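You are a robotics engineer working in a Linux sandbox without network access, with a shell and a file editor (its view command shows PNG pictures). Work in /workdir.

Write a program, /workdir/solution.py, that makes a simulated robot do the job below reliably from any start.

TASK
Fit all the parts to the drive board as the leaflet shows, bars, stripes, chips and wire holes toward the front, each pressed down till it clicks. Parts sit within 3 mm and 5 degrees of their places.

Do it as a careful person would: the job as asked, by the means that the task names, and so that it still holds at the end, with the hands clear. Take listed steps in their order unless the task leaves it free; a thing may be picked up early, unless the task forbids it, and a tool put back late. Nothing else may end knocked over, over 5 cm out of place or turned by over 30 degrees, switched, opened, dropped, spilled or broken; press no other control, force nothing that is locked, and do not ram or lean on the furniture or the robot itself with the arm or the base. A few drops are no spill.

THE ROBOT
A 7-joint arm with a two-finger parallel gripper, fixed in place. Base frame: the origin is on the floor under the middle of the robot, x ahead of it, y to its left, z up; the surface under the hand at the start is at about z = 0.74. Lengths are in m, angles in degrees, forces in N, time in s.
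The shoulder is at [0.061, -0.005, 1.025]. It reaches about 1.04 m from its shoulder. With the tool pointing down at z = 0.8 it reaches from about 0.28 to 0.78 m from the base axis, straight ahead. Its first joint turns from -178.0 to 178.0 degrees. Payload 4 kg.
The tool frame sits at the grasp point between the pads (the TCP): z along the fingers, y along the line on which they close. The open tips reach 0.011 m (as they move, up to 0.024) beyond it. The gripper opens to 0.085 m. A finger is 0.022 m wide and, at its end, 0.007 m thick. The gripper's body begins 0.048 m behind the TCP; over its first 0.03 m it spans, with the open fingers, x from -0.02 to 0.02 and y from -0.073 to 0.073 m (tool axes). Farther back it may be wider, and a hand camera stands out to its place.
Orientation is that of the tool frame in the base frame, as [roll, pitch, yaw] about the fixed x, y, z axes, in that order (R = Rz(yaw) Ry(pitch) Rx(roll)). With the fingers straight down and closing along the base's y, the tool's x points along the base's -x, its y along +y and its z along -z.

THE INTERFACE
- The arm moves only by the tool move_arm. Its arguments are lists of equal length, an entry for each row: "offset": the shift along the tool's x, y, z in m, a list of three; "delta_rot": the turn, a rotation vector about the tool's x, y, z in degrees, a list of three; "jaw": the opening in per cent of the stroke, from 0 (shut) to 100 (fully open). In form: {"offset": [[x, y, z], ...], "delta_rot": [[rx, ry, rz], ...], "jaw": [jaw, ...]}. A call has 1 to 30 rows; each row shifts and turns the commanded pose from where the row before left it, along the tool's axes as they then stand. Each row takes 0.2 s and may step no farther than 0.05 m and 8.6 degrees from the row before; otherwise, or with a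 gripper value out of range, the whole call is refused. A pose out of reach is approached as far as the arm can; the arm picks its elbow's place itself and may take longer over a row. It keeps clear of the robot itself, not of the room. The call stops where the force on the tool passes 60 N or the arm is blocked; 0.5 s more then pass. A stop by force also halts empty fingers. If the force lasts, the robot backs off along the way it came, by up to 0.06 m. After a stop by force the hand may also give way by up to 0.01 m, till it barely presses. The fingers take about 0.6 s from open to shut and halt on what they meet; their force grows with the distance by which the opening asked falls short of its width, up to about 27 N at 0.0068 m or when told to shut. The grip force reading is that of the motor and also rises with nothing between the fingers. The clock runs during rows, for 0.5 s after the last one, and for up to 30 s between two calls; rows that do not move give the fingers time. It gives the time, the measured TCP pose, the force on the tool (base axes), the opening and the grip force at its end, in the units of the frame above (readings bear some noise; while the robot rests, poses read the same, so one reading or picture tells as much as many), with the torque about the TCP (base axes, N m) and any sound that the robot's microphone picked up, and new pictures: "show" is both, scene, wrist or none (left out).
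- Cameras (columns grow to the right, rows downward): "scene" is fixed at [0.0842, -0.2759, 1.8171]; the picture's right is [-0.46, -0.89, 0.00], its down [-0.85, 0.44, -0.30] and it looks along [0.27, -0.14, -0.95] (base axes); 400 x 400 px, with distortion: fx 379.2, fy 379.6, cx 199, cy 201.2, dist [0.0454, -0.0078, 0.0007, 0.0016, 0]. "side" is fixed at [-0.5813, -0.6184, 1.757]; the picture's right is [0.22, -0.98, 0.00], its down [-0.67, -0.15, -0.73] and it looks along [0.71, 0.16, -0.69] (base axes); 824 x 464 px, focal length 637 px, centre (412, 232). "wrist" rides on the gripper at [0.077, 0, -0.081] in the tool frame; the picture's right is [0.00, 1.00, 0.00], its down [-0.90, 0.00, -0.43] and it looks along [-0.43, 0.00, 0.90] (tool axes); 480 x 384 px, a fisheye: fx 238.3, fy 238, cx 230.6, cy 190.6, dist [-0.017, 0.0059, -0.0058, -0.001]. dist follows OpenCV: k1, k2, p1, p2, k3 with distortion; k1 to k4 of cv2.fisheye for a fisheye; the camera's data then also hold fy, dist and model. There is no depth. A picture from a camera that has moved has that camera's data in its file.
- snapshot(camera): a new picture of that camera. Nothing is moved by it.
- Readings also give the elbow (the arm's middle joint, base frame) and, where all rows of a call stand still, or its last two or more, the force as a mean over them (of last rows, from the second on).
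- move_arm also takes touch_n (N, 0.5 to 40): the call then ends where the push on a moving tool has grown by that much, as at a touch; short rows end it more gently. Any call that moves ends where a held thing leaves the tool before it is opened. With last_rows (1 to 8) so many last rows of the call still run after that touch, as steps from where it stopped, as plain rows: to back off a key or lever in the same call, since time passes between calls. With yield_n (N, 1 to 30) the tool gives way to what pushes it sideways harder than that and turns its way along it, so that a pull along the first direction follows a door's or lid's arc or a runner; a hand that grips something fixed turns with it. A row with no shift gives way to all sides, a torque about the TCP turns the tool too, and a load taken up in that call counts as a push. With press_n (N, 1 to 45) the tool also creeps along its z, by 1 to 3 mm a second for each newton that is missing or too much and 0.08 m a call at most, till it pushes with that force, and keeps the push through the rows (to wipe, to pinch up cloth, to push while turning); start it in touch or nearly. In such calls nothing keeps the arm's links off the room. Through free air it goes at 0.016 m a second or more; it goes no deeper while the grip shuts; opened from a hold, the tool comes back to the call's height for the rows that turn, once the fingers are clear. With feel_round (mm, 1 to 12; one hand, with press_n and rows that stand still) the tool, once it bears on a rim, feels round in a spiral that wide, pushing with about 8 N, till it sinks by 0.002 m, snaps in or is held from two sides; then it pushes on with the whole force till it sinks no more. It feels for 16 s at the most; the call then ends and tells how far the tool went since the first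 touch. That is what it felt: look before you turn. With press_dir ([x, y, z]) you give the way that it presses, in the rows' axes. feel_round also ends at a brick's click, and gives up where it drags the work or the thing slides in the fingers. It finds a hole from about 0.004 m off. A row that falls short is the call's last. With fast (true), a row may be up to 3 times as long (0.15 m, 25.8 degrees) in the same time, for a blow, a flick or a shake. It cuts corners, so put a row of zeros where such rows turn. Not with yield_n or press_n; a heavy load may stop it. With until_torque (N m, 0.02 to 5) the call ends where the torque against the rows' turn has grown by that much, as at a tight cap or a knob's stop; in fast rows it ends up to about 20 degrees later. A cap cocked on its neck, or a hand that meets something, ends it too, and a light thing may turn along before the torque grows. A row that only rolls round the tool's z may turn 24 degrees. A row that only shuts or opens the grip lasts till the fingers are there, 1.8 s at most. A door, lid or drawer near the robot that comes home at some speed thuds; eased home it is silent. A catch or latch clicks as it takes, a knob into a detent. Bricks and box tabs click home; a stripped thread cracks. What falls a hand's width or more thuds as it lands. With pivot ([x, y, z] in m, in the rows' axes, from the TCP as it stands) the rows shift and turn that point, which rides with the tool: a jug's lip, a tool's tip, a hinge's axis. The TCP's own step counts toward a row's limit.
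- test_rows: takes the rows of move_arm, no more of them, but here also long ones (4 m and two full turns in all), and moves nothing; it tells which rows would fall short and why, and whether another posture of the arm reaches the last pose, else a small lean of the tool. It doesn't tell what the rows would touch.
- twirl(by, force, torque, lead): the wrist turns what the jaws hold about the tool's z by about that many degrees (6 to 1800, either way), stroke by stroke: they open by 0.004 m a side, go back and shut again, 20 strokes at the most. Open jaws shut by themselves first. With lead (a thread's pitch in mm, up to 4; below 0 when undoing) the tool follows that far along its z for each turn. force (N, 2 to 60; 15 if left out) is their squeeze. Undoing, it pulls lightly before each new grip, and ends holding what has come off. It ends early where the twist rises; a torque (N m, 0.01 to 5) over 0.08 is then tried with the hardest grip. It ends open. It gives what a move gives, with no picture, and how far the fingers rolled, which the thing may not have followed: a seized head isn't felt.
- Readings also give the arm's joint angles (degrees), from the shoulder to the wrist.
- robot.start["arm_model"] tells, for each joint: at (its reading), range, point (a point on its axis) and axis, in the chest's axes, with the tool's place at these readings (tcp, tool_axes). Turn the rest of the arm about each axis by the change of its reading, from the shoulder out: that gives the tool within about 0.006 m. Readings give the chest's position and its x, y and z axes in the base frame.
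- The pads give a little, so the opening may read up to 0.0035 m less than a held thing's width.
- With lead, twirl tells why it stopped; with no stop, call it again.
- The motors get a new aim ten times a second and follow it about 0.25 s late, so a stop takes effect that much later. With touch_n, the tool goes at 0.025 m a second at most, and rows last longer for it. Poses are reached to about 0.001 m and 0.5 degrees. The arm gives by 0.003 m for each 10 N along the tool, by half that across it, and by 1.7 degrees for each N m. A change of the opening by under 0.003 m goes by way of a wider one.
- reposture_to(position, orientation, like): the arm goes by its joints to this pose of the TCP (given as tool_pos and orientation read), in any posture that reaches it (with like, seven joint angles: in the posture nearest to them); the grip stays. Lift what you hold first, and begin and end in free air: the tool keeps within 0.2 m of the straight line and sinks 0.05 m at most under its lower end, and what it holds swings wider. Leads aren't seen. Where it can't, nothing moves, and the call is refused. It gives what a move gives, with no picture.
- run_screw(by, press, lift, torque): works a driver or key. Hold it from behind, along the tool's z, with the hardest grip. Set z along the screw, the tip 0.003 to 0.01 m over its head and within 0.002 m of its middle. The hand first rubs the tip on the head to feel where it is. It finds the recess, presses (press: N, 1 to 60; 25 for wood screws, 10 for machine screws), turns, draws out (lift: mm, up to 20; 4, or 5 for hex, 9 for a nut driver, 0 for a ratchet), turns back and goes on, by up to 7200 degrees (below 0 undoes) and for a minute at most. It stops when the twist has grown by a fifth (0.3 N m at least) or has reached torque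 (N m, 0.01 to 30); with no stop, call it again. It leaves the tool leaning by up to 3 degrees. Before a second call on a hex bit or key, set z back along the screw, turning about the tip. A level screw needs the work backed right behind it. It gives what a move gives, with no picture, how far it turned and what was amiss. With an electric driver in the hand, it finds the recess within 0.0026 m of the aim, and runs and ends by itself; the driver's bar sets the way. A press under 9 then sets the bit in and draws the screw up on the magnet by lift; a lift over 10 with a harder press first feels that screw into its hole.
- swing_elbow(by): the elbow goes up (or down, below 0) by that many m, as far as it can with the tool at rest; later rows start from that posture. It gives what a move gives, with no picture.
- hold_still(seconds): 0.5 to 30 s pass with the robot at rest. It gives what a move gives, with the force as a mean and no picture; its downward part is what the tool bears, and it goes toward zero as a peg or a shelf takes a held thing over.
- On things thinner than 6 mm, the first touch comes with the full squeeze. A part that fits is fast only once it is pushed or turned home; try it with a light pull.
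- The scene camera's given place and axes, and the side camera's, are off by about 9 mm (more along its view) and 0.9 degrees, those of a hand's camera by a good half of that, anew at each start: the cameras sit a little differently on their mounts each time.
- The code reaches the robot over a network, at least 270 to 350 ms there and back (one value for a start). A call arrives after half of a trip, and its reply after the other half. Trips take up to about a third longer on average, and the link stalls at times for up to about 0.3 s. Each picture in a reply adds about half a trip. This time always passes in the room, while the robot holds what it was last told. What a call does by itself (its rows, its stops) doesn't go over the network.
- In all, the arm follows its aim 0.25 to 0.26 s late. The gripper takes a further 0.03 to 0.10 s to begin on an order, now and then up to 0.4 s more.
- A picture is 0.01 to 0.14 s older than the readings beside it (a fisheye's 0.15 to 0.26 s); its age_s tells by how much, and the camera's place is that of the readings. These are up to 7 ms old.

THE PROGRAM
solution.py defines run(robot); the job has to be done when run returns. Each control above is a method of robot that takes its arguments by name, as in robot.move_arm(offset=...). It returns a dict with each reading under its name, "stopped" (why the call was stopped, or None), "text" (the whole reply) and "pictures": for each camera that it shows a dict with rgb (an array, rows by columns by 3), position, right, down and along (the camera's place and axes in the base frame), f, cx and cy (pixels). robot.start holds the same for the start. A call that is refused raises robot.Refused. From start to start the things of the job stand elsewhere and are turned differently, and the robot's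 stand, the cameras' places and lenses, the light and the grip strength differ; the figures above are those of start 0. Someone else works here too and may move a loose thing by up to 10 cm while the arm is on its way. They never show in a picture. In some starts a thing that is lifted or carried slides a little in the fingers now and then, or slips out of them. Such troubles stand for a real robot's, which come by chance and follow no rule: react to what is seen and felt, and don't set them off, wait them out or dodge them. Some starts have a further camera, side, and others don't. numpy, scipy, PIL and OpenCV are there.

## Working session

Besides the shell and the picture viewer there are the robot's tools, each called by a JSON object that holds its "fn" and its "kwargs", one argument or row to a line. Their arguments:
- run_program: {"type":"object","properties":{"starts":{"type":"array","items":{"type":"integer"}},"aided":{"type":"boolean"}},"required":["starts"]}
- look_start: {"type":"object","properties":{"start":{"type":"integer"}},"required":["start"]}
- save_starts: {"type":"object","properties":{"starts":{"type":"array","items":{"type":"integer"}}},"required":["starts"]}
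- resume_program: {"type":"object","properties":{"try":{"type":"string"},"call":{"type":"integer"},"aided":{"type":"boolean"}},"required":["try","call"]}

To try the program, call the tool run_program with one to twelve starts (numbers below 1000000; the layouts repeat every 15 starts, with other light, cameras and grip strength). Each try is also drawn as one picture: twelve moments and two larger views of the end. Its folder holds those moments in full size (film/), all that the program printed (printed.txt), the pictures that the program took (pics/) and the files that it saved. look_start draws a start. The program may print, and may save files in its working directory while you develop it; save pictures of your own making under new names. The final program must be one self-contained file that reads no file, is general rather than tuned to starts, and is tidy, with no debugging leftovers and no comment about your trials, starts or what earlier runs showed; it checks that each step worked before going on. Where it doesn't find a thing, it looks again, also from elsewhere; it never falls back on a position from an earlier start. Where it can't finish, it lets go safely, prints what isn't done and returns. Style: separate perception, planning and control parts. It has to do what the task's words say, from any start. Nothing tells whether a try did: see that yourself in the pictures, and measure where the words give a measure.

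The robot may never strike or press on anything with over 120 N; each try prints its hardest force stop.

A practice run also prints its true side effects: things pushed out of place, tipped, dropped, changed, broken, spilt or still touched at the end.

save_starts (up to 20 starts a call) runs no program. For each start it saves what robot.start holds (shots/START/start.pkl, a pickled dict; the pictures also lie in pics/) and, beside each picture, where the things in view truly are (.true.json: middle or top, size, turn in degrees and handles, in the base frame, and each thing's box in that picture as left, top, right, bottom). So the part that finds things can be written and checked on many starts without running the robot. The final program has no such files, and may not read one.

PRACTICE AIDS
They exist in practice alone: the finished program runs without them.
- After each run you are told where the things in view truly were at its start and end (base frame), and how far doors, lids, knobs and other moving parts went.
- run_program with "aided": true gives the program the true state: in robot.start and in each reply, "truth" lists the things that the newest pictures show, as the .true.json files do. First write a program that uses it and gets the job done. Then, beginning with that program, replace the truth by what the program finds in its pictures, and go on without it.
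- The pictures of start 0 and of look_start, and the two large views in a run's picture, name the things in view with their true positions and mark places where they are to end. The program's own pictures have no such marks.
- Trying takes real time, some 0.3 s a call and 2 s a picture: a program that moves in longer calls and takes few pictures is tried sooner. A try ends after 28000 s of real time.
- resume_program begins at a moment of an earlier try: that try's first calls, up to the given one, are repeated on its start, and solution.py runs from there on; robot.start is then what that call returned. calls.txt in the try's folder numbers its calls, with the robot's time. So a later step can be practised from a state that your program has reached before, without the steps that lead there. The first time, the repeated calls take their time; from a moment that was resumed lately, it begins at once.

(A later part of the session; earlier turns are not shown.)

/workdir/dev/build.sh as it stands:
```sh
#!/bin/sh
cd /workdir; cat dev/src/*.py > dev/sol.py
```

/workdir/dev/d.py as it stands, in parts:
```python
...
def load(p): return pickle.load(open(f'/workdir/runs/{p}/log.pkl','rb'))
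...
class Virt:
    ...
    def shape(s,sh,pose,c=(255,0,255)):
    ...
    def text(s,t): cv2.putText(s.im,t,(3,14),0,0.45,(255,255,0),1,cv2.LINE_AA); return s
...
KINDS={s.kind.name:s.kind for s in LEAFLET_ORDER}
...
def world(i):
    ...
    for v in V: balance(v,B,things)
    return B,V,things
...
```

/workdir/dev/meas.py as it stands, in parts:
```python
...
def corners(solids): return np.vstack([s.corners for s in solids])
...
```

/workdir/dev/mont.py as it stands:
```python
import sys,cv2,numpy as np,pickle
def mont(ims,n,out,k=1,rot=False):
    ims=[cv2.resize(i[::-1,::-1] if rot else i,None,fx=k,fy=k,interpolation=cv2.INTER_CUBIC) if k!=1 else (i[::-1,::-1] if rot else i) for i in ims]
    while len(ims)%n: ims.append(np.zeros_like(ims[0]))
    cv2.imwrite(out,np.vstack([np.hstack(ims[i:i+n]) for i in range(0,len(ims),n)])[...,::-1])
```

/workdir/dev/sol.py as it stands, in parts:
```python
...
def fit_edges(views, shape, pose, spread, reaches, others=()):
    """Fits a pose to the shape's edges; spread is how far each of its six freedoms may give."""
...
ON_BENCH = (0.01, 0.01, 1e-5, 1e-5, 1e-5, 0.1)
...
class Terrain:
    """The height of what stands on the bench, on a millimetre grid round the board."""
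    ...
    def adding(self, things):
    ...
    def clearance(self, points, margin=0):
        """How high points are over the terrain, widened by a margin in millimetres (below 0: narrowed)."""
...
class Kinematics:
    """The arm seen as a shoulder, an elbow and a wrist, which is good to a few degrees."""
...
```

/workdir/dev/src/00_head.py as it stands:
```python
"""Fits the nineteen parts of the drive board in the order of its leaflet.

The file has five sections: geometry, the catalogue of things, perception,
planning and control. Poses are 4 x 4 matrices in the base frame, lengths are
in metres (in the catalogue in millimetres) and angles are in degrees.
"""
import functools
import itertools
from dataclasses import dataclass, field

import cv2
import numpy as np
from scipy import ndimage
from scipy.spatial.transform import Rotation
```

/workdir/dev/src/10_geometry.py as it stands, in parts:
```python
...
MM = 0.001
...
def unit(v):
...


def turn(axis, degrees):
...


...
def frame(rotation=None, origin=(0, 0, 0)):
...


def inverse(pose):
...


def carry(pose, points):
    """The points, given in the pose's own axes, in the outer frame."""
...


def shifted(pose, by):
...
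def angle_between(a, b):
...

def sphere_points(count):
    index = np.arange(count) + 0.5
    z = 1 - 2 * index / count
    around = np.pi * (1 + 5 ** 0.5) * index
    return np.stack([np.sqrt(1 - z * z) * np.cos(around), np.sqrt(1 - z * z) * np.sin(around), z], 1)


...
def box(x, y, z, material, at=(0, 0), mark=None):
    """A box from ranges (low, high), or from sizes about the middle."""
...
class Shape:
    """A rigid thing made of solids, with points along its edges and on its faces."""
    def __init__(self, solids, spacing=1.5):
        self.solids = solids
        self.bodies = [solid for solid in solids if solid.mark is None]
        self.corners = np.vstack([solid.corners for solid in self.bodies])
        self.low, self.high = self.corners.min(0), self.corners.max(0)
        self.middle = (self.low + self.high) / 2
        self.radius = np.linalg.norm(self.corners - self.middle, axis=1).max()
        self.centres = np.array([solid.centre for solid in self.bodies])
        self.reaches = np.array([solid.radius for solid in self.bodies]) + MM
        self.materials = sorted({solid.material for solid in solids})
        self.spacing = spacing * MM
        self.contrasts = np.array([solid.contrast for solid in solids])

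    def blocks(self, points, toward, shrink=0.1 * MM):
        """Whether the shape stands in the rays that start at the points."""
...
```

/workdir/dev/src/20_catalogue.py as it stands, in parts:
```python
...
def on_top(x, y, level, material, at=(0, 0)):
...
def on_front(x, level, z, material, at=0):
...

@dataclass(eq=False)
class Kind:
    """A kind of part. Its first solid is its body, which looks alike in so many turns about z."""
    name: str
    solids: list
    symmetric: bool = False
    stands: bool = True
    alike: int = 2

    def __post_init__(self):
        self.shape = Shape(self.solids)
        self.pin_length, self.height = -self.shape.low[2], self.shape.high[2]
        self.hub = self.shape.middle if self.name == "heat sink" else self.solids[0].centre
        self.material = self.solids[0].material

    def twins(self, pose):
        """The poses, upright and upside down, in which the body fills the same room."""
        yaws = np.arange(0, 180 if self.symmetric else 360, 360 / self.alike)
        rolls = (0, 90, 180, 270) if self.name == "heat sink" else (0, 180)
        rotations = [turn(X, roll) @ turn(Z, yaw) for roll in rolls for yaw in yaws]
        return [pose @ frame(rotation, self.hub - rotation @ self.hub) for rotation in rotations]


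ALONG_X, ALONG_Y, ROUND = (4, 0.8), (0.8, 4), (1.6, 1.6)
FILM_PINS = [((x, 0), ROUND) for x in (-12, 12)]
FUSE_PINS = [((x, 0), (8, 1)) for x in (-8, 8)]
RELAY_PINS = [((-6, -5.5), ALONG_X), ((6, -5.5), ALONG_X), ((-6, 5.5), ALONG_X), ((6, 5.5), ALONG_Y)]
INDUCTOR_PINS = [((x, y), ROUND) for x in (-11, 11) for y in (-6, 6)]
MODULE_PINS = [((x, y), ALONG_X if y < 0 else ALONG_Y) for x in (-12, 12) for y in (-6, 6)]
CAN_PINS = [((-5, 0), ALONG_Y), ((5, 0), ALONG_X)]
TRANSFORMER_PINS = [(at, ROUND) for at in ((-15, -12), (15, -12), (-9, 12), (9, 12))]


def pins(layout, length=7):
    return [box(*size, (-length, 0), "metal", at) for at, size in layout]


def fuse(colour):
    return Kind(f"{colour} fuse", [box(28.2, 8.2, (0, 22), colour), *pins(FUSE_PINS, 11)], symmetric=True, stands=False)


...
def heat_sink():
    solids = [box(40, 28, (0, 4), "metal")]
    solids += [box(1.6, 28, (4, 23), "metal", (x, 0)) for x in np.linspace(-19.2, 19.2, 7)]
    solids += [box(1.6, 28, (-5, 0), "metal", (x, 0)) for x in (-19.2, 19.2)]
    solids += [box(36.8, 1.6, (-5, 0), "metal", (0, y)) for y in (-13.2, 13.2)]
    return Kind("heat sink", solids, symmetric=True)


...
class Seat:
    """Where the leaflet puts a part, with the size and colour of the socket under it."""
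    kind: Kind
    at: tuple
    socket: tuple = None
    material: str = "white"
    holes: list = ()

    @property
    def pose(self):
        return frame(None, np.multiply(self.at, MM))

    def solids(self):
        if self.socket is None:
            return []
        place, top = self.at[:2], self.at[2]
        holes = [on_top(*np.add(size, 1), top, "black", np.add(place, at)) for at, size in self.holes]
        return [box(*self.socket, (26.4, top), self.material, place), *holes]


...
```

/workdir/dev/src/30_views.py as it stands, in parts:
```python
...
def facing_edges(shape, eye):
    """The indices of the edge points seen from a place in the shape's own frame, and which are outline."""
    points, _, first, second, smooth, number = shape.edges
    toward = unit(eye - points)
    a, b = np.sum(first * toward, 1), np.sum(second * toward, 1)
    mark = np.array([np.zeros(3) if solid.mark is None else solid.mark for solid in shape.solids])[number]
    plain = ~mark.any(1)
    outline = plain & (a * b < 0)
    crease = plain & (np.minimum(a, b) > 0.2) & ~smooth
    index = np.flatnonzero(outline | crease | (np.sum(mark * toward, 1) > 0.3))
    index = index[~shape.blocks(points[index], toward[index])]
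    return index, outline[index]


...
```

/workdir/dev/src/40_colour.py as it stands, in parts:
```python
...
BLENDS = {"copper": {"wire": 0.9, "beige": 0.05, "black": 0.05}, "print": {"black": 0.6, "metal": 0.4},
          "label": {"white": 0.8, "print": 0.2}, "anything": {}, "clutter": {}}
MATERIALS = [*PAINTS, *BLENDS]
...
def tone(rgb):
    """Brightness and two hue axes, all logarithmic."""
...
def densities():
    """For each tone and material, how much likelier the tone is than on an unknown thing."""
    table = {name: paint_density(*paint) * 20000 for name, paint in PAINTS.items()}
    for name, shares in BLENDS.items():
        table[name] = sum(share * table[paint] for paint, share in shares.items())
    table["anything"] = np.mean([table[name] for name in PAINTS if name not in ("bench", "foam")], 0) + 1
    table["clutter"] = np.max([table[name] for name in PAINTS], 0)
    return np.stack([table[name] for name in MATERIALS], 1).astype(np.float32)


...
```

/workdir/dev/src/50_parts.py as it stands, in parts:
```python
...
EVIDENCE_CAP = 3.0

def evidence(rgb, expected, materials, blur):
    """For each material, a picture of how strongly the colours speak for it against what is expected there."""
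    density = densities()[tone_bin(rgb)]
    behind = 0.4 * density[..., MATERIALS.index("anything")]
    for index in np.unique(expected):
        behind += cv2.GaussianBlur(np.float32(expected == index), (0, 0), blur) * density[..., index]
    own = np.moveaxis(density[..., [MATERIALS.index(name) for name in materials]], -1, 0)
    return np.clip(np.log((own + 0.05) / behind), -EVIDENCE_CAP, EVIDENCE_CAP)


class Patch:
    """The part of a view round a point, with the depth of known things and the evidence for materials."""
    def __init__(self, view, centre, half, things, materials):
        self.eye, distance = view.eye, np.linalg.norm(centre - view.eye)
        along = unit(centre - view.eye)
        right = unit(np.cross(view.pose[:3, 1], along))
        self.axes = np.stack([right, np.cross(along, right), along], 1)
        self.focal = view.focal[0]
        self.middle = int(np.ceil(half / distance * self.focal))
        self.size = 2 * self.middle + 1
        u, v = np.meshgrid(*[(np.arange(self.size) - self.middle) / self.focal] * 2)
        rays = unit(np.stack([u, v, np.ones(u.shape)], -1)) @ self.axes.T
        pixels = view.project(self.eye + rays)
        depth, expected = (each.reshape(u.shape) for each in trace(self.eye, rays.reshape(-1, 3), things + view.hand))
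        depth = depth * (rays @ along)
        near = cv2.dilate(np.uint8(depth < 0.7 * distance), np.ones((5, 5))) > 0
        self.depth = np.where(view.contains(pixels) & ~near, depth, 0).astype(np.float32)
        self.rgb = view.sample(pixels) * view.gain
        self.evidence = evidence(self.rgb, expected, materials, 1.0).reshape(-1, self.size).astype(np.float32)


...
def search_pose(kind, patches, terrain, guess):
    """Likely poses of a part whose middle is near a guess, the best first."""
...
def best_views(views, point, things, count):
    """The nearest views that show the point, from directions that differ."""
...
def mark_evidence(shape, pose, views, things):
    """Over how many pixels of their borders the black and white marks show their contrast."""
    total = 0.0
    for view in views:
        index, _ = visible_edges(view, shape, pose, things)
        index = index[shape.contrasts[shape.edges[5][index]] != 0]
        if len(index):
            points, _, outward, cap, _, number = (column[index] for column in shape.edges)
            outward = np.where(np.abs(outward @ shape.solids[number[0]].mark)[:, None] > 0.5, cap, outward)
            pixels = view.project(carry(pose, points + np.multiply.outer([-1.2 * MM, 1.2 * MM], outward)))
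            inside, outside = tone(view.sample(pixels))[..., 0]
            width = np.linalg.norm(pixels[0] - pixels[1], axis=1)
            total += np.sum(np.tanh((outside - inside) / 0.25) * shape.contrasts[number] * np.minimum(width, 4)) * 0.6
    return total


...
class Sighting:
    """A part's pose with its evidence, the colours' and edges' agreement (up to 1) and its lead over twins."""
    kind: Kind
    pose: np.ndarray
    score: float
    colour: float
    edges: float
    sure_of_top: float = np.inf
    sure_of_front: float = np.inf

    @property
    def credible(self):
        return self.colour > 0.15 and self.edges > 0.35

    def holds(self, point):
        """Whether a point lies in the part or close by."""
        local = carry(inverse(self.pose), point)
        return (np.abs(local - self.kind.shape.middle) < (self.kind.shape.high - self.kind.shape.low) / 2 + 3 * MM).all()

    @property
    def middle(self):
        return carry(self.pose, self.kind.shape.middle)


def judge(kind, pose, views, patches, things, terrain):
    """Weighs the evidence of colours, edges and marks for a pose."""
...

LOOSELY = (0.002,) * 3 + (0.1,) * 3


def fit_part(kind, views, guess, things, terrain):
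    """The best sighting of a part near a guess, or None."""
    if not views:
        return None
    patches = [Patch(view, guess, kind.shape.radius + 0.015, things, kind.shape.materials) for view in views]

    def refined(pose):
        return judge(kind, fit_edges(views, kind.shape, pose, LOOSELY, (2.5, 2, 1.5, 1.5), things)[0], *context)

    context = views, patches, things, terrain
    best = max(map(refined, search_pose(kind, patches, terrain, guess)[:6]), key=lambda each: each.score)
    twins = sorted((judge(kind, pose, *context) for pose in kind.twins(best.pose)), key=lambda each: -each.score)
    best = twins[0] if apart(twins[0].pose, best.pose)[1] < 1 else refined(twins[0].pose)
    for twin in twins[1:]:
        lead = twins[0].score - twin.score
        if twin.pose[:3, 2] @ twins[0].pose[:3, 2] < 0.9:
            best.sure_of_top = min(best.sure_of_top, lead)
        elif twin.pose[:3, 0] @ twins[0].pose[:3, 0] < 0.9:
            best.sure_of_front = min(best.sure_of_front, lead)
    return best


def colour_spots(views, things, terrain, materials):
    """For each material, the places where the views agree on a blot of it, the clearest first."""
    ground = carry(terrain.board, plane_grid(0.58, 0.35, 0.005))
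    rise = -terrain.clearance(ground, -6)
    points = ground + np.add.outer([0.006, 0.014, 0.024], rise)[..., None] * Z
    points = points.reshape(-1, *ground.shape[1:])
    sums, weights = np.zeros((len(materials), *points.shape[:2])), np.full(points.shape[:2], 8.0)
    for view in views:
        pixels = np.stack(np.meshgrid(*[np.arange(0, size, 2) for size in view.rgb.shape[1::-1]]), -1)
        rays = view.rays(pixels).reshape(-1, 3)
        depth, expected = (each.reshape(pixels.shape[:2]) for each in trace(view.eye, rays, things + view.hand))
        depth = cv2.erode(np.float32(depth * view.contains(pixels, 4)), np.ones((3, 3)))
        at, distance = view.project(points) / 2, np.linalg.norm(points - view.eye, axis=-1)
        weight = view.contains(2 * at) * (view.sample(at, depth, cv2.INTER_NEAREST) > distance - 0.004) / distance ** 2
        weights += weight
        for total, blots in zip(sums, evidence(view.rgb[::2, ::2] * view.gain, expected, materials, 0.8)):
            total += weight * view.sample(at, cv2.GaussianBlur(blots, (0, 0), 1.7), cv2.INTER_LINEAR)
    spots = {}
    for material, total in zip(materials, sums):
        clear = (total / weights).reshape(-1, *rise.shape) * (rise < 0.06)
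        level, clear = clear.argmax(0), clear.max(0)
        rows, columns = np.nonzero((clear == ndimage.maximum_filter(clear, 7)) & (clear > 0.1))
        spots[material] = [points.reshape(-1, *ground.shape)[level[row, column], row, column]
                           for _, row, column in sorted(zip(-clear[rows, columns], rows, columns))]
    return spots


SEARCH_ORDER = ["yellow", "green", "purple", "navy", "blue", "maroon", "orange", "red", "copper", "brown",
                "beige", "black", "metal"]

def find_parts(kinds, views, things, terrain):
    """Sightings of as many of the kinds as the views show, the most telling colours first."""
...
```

View /workdir/v/t.png

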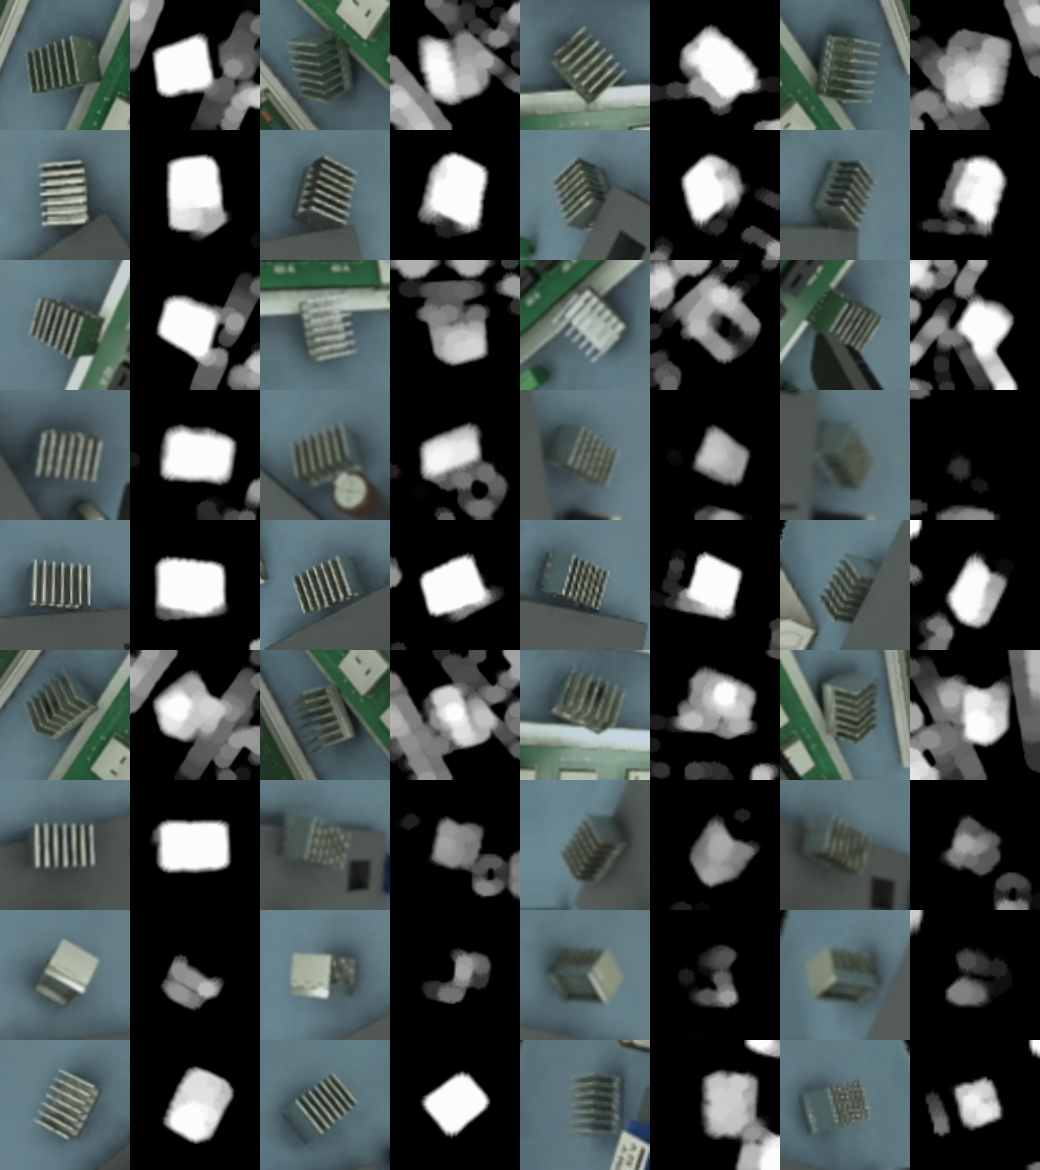

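```bash
cd /workdir/dev && python - <<'E'
import re
def sub(f,a,b,n=1):
    s=open(f).read(); assert a in s,(f,a); open(f,'w').write(s.replace(a,b)); 
sub('src/20_catalogue.py','''    solids = [box(40, 28, (0, 4), "metal")]
    solids += [box(1.6, 28, (4, 23), "metal", (x, 0)) for x in np.linspace(-19.2, 19.2, 7)]
    solids += [box(1.6, 28, (-5, 0), "metal", (x, 0)) for x in (-19.2, 19.2)]
    solids += [box(36.8, 1.6, (-5, 0), "metal", (0, y)) for y in (-13.2, 13.2)]
''','''    solids = [box(1.6, 28, (4, 23), "ribs", (x, 0)) for x in np.linspace(-12.8, 12.8, 5)]
    solids += [box(1.6, 28, (-5, 23), "mirror", (x, 0)) for x in (-19.2, 19.2)]
    solids += [box(36.8, 1.6, (-5, 0), "mirror", (0, y)) for y in (-13.2, 13.2)]
    solids += [box(36.8, 28, (0, 4), "mirror"), on_top(36.8, 27, 4, "ribs")]
    for x in np.linspace(-19.2, 19.2, 7):
        solids += [on_top(1.6, 28, 23, "white", (x, 0)), on_front(1.6, -14, (4, 23), "white", x),
                   box(1.6, (13.95, 14.05), (4, 23), "white", (x, 0), mark=Y)]
''')
sub('src/20_catalogue.py','''        return [pose @ frame(rotation, self.hub - rotation @ self.hub) for rotation in rotations]
''','''        shifts = (0, -6.4 * MM, 6.4 * MM) if self.name == "heat sink" else (0,)
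        return [pose @ frame(rotation, self.hub - rotation @ self.hub + shift * X) for shift in shifts for rotation in rotations]
''')
sub('src/40_colour.py','''"anything": {}, "clutter": {}}''','''"anything": {}, "clutter": {}, "ribs": {},
          "mirror": {"metal": 0.5, "bench": 0.15, "laminate": 0.1, "foam": 0.1, "black": 0.15}}''')
sub('src/40_colour.py','''    table["clutter"] =''','''    table["ribs"] = table["mirror"]
    table["clutter"] =''')
sub('src/50_parts.py','''def evidence(rgb, expected, materials, blur):
''','''def ripple(rgb, pixel):
    """How strongly each pixel, which is so large on the thing, lies in a field of fine stripes."""
    scale = 1.6 * MM / pixel
    level = np.float32(tone(rgb)[..., 0])
    energy = cv2.GaussianBlur(np.abs(level - cv2.GaussianBlur(level, (0, 0), scale)), (0, 0), 1.1 * scale)
    disc = cv2.getStructuringElement(cv2.MORPH_ELLIPSE, (int(7 * scale) | 1,) * 2)
    return np.clip(3 * np.log(cv2.morphologyEx(energy, cv2.MORPH_OPEN, disc) / 0.05 + 1e-6), -1.5, EVIDENCE_CAP)


def evidence(rgb, expected, materials, pixel):
''')
sub('src/50_parts.py','''(0, 0), blur) * density''','''(0, 0), 0.9) * density''')
sub('src/50_parts.py','''    return np.clip(np.log((own + 0.05) / behind), -EVIDENCE_CAP, EVIDENCE_CAP)
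''','''    pictures = np.clip(np.log((own + 0.05) / behind), -EVIDENCE_CAP, EVIDENCE_CAP)
    if "ribs" in materials:
        plain = cv2.blur(np.float32(expected <= MATERIALS.index("foam")), (5, 5))
        stripes = ripple(rgb, pixel)
        pictures[materials.index("ribs")] += np.minimum(stripes, stripes * (0.3 + 0.7 * plain))
        pictures[materials.index("ribs")] /= 1.5
    return pictures
''')
sub('src/50_parts.py','expected, materials, 1.0).reshape(-1, self.size).astype(np.float32)','expected, materials, distance / self.focal).reshape(-1, self.size).astype(np.float32)')
sub('src/50_parts.py','expected, materials, 0.8)):','expected, materials, 2.4 * MM)):')
sub('src/50_parts.py','"black", "metal"]','"black", "ribs"]')
sub('src/50_parts.py','np.where(np.abs(outward @ shape.solids[number[0]].mark)[:, None] > 0.5, cap, outward)','np.where(np.abs(np.sum(outward * shape.marks[number], 1))[:, None] > 0.5, cap, outward)')
sub('src/10_geometry.py','''        self.contrasts = np.array([solid.contrast for solid in solids])
''','''        self.contrasts = np.array([solid.contrast for solid in solids])
        self.marks = np.array([np.zeros(3) if solid.mark is None else solid.mark for solid in solids])
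''')
sub('src/30_views.py','''np.array([np.zeros(3) if solid.mark is None else solid.mark for solid in shape.solids])[number]''','shape.marks[number]')
E
cat > q4.py <<'E'
from d import *
from multiprocessing import Pool
F=pickle.load(open('../v/found.pkl','rb'))
def one(i):
    B,V,things=world(i); k=KINDS['heat sink']; T=Terrain(B).adding(things)
    known=things+[(KINDS[f[0]].shape,f[1]) for f in F[i][0] if f[0]!='heat sink']
    t0=time.time(); S=find_parts([k],V,known,T)
    if not S: print(i,'none'); return []
    s=S[0]; print(i,np.round(carry(inverse(B),s.middle)*1000),round(angle_between(s.pose[:3,2],Z)),'col %.2f edge %.2f top %.0f  %.0fs'%(s.colour,s.edges,s.sure_of_top,time.time()-t0),flush=True)
    vs=best_views(V,s.middle,things,4)
    return [Virt(v,s.middle,0.033,160).shape(k.shape,s.pose).text(str(i)).im for v in (vs*4)[:4]]
if __name__=='__main__':
    mont(sum(Pool(2).map(one,range(15),1),[]),8,'../v/t.png')
E
python q4.py
```

```text
0 [ 58. 110.  19.] 12 col 0.42 edge 0.71 top 6860  28s
1 [370. 147.  15.] 4 col 0.72 edge 0.74 top 5092  29s
2 [-105.  128.   17.] 8 col 0.55 edge 0.48 top 319  10s
3 [328. -78.  28.] 38 col 0.52 edge 0.69 top 3523  14s
4 [  88. -111.   22.] 17 col 0.38 edge 0.35 top 2184  5s
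5 [417.  24.  18.] 12 col 0.49 edge 0.45 top 1651  10s
6 [282. 131.  25.] 24 col 0.52 edge 0.57 top 2112  9s
7 [269. 142.  19.] 15 col 0.55 edge 0.54 top 1438  11s
8 [  26. -144.   18.] 14 col 0.57 edge 0.57 top 4333  10s
9 [ 53. 113.  19.] 22 col 0.43 edge 0.61 top 4046  12s
10 [267. 100.  28.] 17 col 0.28 edge 0.48 top 2773  12s
12 [282. 171.  21.] 89 col 0.34 edge 0.60 top 934  8s
11 [ 110. -130.   15.] 4 col 0.56 edge 0.54 top 6126  9s
14 [258. 162.  16.] 10 col 0.53 edge 0.67 top 3483  11s
13 [351. 162.  15.] 2 col 0.50 edge 0.79 top 4245  12s
```

View /workdir/v/t.png

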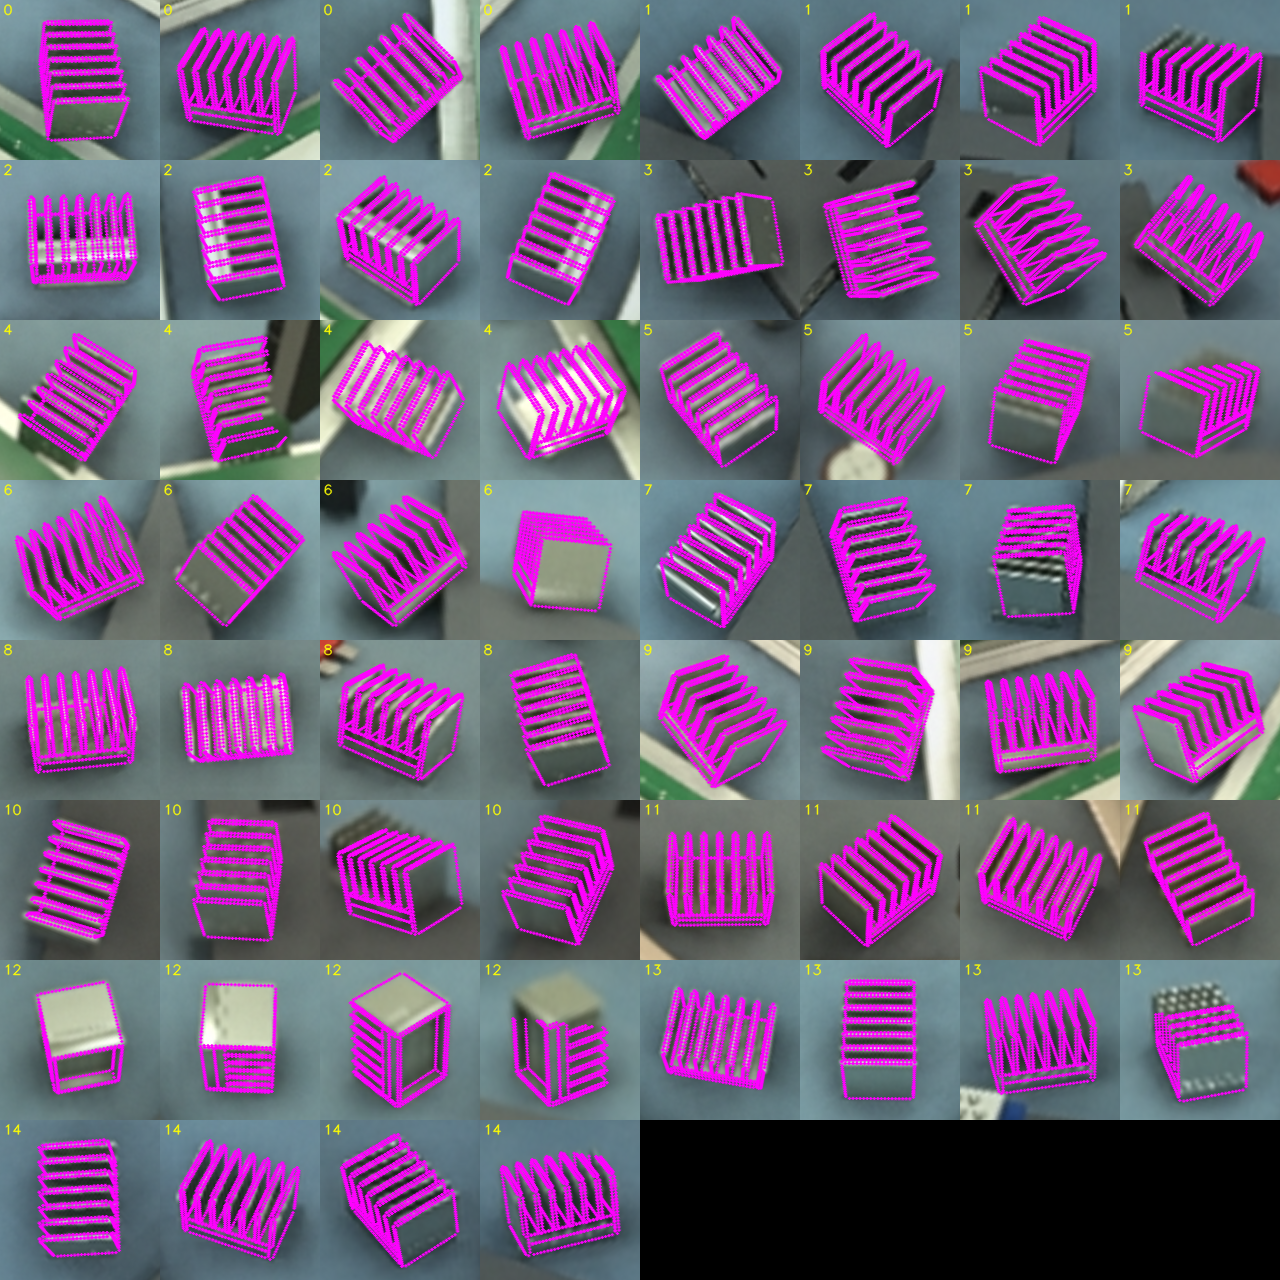

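```bash
cd /workdir/dev && cat > ed.py <<'E'
def sub(f,a,b):
    f='/workdir/dev/src/'+f; s=open(f).read(); assert s.count(a)>=1,(f,a); open(f,'w').write(s.replace(a,b))
def cut(f,a,b,new):
    "replace from the start of a up to (not including) b"
    f='/workdir/dev/src/'+f; s=open(f).read(); i=s.index(a); j=s.index(b,i+1) if b else len(s); open(f,'w').write(s[:i]+new+s[j:])
E
python - <<'E'
from ed import *
sub('00_head.py','from scipy.spatial.transform','from scipy.spatial import ConvexHull\nfrom scipy.spatial.transform')
sub('10_geometry.py','''def sphere_points(count):''','''def aligning(a, b):
    """The least rotation that brings one direction onto another."""
    axis = np.cross(a, b)
    return turn(axis if np.linalg.norm(axis) > 1e-6 else np.cross(a, (0.6, 0.48, 0.64)), angle_between(a, b))


def sphere_points(count):''')
cut('20_catalogue.py','@dataclass(eq=False)\nclass Kind','ALONG_X, ALONG_Y','''@dataclass(eq=False)
class Kind:
    """A kind of part. Its first solid is its body, which looks alike in so many turns about z."""
    name: str
    solids: list
    symmetric: bool = False
    alike: int = 2
    spacing: float = 1.5

    def __post_init__(self):
        self.shape = Shape(self.solids, self.spacing)
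        self.pin_length, self.height = -self.shape.low[2], self.shape.high[2]
        self.material = self.solids[0].material
        self.ribbed = self.material == "ribs"
        self.hub = self.shape.middle if self.ribbed else self.solids[0].centre

    def twins(self, pose):
        """The poses in which the body fills the same room, or its ribs fall on each other."""
        yaws = np.arange(0, 180 if self.symmetric else 360, 360 / self.alike)
        rolls, shifts = ((0, 90, 180, 270), (0, -6.4, 6.4)) if self.ribbed else ((0, 180), (0,))
        rotations = [turn(X, roll) @ turn(Z, yaw) for roll in rolls for yaw in yaws]
        return [pose @ frame(rotation, self.hub - rotation @ self.hub + shift * MM * X)
                for shift in shifts for rotation in rotations]

    @functools.cached_property
    def rests(self):
        """The ways in which it can rest on a level: the direction that is up, and the tilt that tips it."""
        hull = ConvexHull(self.shape.corners)
        rests = []
        for plane in np.unique(hull.equations.round(5), axis=0):
            foot = self.shape.corners[np.abs(self.shape.corners @ plane[:3] + plane[3]) < 0.05 * MM]
            outline = ((foot - self.hub) @ aligning(plane[:3], Z).T)[:, :2] / MM
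            inside = cv2.pointPolygonTest(cv2.convexHull(np.float32(outline)), (0, 0), True) * MM
            if inside > 0:
                rests.append((-unit(plane[:3]), np.degrees(inside / -(self.hub @ plane[:3] + plane[3]))))
        return rests


''')
sub('20_catalogue.py',', stands=False','')
sub('20_catalogue.py','Kind("heat sink", solids, symmetric=True)','Kind("heat sink", solids, symmetric=True, spacing=2.5)')
sub('50_parts.py','np.sum(np.tanh((outside - inside) / 0.25) * shape.contrasts[number] * np.minimum(width, 4)) * 0.6','np.minimum(width, 4) @ (np.tanh((outside - inside) / 0.25) * shape.contrasts[number] - 0.25)')
sub('50_parts.py','    return total\n','    return total * shape.spacing / (2.5 * MM)\n')
sub('50_parts.py','''    edges: float
''','''    edges: float
    flat: bool = False
''')
cut('50_parts.py','LOOSELY = ','def colour_spots','''LOOSELY = (0.002,) * 3 + (0.1,) * 3


def settled(kind, pose, terrain):
    """The nearest pose in which the part rests flat on the terrain."""
    up = max((up for up, _ in kind.rests), key=lambda up: pose[2, :3] @ up)
    rotation = aligning(pose[:3, :3] @ up, Z) @ pose[:3, :3]
    pose = frame(rotation, carry(pose, kind.hub) - rotation @ kind.hub)
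    return shifted(pose, -Z * terrain.clearance(carry(pose, kind.shape.corners), -3).min())


def refine(kind, pose, flat, views, patches, things, terrain):
    """The sighting after a fit to the edges, either flat on the terrain or free."""
    if flat:
        pose = fit_edges(views, kind.shape, settled(kind, pose, terrain), ON_BENCH, (3.5, 2.5, 2), things)[0]
    spread = (0.002, 0.002, 0.0001, 1e-5, 1e-5, 0.1) if flat else LOOSELY
    pose = fit_edges(views, kind.shape, pose, spread, (1.5,) if flat else (2.5, 2, 1.5, 1.5), things)[0]
    sighting = judge(kind, pose, views, patches, things, terrain)
    sighting.flat = flat
    sighting.score += flat * 0.04 * abs(sighting.score)
    return sighting


def best_of(kind, poses, *context):
    """The best sighting from first guesses of the pose, each tried flat and free, and from its twins."""
    def refined(poses):
        return max((refine(kind, pose, flat, *context) for pose in poses for flat in (True, False)),
                   key=lambda each: each.score)

    best = refined(poses)
    twins = sorted((judge(kind, pose, *context) for pose in kind.twins(best.pose)), key=lambda each: -each.score)
    if not np.allclose(twins[0].pose, best.pose):
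        best = refined([twins[0].pose])
    for twin in twins[1:]:
        lead = twins[0].score - twin.score
        if twin.pose[:3, 2] @ twins[0].pose[:3, 2] < 0.9:
            best.sure_of_top = min(best.sure_of_top, lead)
        elif twin.pose[:3, 0] @ twins[0].pose[:3, 0] < 0.9:
            best.sure_of_front = min(best.sure_of_front, lead)
    return best


def fit_part(kind, views, guess, things, terrain, expected=None):
    """The best sighting of a part near a place; the search is spared if it lies clearly as expected."""
    if not views:
        return None
    patches = [Patch(view, guess, kind.shape.radius + 0.015, things, kind.shape.materials) for view in views]
    context = views, patches, things, terrain
    poses = [] if expected is None else [expected]
    if poses:
        sighting = best_of(kind, poses, *context)
        if sighting.clear:
            return sighting
    return best_of(kind, poses + search_pose(kind, patches, terrain, guess)[:5], *context)


''')
sub('50_parts.py','''    def holds(self, point):''','''    @property
    def clear(self):
        return self.colour > 0.35 and self.edges > 0.6

    def holds(self, point):''')
E
python q4.py; python - <<'E'
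from d import *
for k in KINDS.values(): print(k.name,[(np.round(u,2).tolist(),round(t)) for u,t in k.rests][:8], len(k.rests))
E
```

```text
0 [ 58. 111.  19.] 11 col 0.43 edge 0.71 top 6939  31s
1 [370. 146.  14.] 0 col 0.70 edge 0.74 top 4495  31s
2 [-104.  127.   16.] 89 col 0.48 edge 0.72 top 375  11s
3 [328. -78.  28.] 38 col 0.52 edge 0.68 top 3487  15s
4 [  88. -112.   22.] 0 col 0.36 edge 0.43 top 1816  7s
5 [418.  23.  14.] 0 col 0.46 edge 0.52 top 1893  11s
6 [282. 131.  25.] 24 col 0.53 edge 0.57 top 2003  11s
7 [269. 143.  14.] 0 col 0.56 edge 0.74 top 3737  13s
8 [  26. -145.   14.] 0 col 0.59 edge 0.71 top 5495  12s
9 [ 53. 113.  19.] 22 col 0.43 edge 0.61 top 3859  13s
10 [261. 101.  32.] 0 col 0.33 edge 0.54 top 2001  13s
11 [ 110. -130.   14.] 0 col 0.53 edge 0.58 top 5547  9s
12 [282. 171.  21.] 89 col 0.34 edge 0.60 top 1156  10s
13 [351. 162.  15.] 1 col 0.50 edge 0.79 top 4939  13s
14 [258. 162.  14.] 0 col 0.54 edge 0.74 top 3758  12s
film capacitor [([1.0, 0.0, -0.0], 27), ([-0.0, 1.0, -0.0], 92), ([0.0, 0.0, 1.0], 2), ([-0.0, -0.0, -1.0], 36), ([0.0, -1.0, 0.0], 92), ([-1.0, -0.0, -0.0], 27)] 6
red fuse [([1.0, 0.0, -0.0], 17), ([-0.0, 1.0, -0.0], 154), ([0.0, 0.0, 1.0], 1), ([-0.0, -0.0, -1.0], 21), ([0.0, -1.0, 0.0], 154), ([-1.0, -0.0, -0.0], 17)] 6
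blue fuse [([1.0, 0.0, -0.0], 17), ([-0.0, 1.0, -0.0], 154), ([0.0, 0.0, 1.0], 1), ([-0.0, -0.0, -1.0], 21), ([0.0, -1.0, 0.0], 154), ([-1.0, -0.0, -0.0], 17)] 6
orange fuse [([1.0, 0.0, -0.0], 17), ([-0.0, 1.0, -0.0], 154), ([0.0, 0.0, 1.0], 1), ([-0.0, -0.0, -1.0], 21), ([0.0, -1.0, 0.0], 154), ([-1.0, -0.0, -0.0], 17)] 6
3-way connector [([1.0, 0.0, -0.0], 35), ([-0.0, 1.0, -0.0], 61), ([0.0, 0.0, 1.0], 12), ([-0.0, -0.0, -1.0], 54), ([0.0, -1.0, 0.0], 61), ([-1.0, -0.0, -0.0], 35)] 6
2-way connector [([1.0, 0.0, -0.0], 50), ([-0.0, 1.0, -0.0], 61), ([0.0, 0.0, 1.0], 12), ([-0.0, -0.0, -1.0], 54), ([0.0, -1.0, 0.0], 61), ([-1.0, -0.0, -0.0], 50)] 6
4-way connector [([1.0, 0.0, -0.0], 27), ([-0.0, 1.0, -0.0], 61), ([0.0, 0.0, 1.0], 12), ([-0.0, -0.0, -1.0], 54), ([0.0, -1.0, 0.0], 61), ([-1.0, -0.0, -0.0], 27)] 6
relay [([1.0, 0.0, -0.0], 57), ([-0.0, 1.0, -0.0], 57), ([0.0, 0.0, 1.0], 18), ([-0.0, -0.0, -1.0], 53), ([0.0, -1.0, 0.0], 57), ([-1.0, -0.0, -0.0], 57)] 6
red card [([1.0, -0.0, -0.0], 6), ([0.0, 0.99, -0.11], 59), ([0.0, 0.99, -0.12], 60), ([0.0, 0.0, 1.0], 2), ([0.0, 0.0, -1.0], 3), ([0.0, -1.0, -0.07], 484), ([-1.0, -0.0, -0.0], 6)] 7
purple card [([1.0, -0.0, -0.0], 6), ([0.0, 0.99, -0.11], 59), ([0.0, 0.99, -0.12], 60), ([0.0, 0.0, 1.0], 2), ([0.0, 0.0, -1.0], 3), ([0.0, -1.0, -0.07], 484), ([-1.0, -0.0, -0.0], 6)] 7
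ring inductor [([0.99, -0.0, -0.12], 1), ([0.97, 0.0, -0.26], 8), ([0.87, -0.0, -0.5], 8), ([0.71, 0.0, -0.71], 8), ([0.5, 0.0, -0.87], 8), ([0.26, -0.0, -0.97], 8), ([-0.0, 0.99, -0.16], 56), ([0.0, 0.0, 1.0], 16)] 16
power module [([1.0, -0.0, -0.0], 29), ([0.87, -0.0, 0.5], 3), ([0.75, -0.09, 0.65], 1), ([-0.0, 1.0, -0.0], 43), ([0.0, 0.78, 0.62], 2), ([0.0, 0.0, 1.0], 23), ([-0.0, -0.0, -1.0], 76), ([-0.0, -1.0, -0.0], 43)] 11
heat sink [([1.0, 0.0, 0.0], 40), ([-0.0, 1.0, 0.0], 57), ([0.0, 0.0, 1.0], 57), ([0.0, 0.0, -1.0], 57), ([-0.0, -1.0, -0.0], 57), ([-1.0, 0.0, -0.0], 40)] 6
round capacitor [([1.0, -0.0, 0.0], 8), ([0.97, 0.26, 0.0], 8), ([0.97, -0.26, -0.0], 8), ([0.87, 0.5, 0.0], 8), ([0.87, -0.5, 0.0], 8), ([0.71, 0.71, 0.0], 8), ([0.71, -0.71, 0.0], 8), ([0.5, -0.87, -0.0], 8)] 28
transformer [([1.0, 0.0, 0.0], 31), ([0.82, 0.0, -0.57], 6), ([0.79, -0.0, 0.61], 4), ([-0.0, 1.0, -0.0], 36), ([-0.0, 0.82, -0.58], 3), ([0.0, 0.79, 0.62], 6), ([0.0, 0.0, 1.0], 39), ([-0.0, -0.0, -1.0], 36)] 14
```

View /workdir/v/t.png

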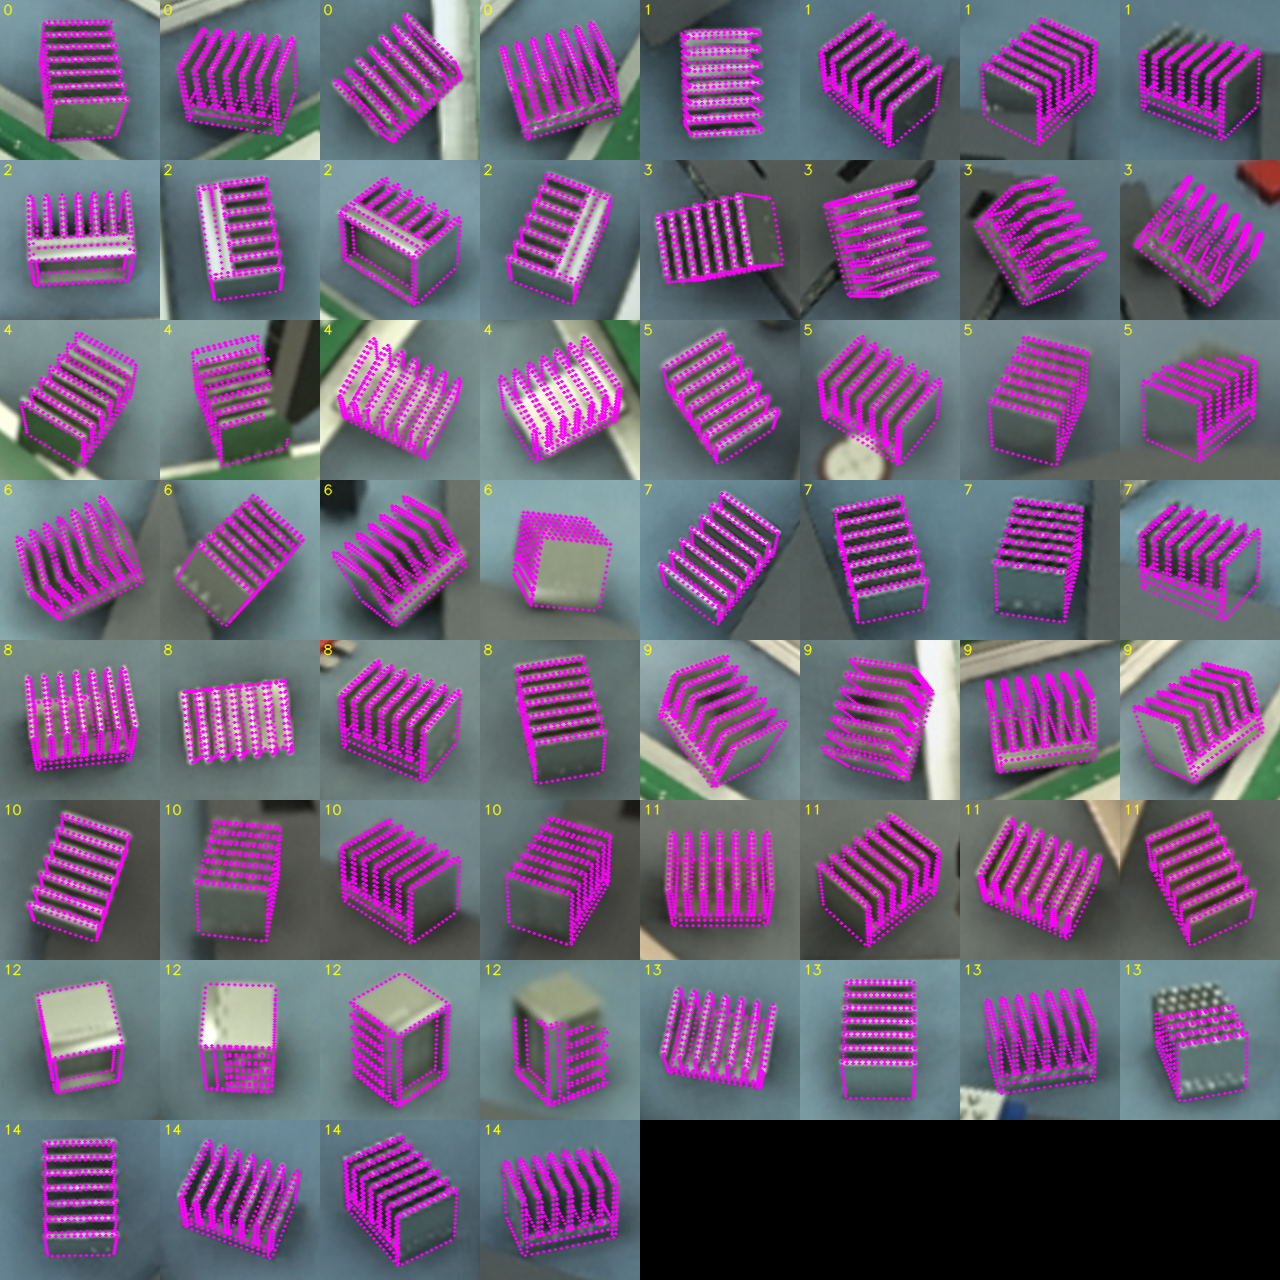

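```bash
cd /workdir/dev && (python t7.py > ../v/t7.txt 2>&1 &) ; python - <<'E'
from d import *
st=pickle.load(open('../shots/0/start.pkl','rb'))
K=Kinematics(st); print(K.shoulder,K.upper,K.fore,K.hand,K.low,K.high)
print(st.keys()); print(st['text'][:1500])
E
```

```text
[0.06  0.    1.025] 0.4207538116286055 0.31440464373160903 0.3095000646203487 [-175. -126. -175.    2. -175. -117. -175.] [175. 126. 175. 145. 175. 117. 175.]
dict_keys(['stopped', 'text', 't', 'tool_pos', 'orientation', 'force', 'wrist_torque', 'grip_width', 'gripper_force', 'joint angles', 'elbow', 'chest position', 'chest axes', 'pictures', 'arm_model'])
t: 0.0
tool_pos: [0.4429, -0.1299, 1.0461]
orientation: [-180.0, 0.0, 180.0]
force: [-0.5, -0.1, 0.4]
wrist_torque: [0.02, -0.03, 0.0]
grip_width: 0.0852
gripper_force: 0.1
joint angles: [6.2, 14.6, 32.7, 91.5, -8.1, 76.3, -152.4]
elbow: [0.1675, 0.0037, 1.4304]
chest position: [0.0, -0.0, 1.0247]
chest axes: [[1.0, -0.0002, 0.0], [0.0002, 1.0, 0.0], [0.0, 0.0, 1.0]]
```

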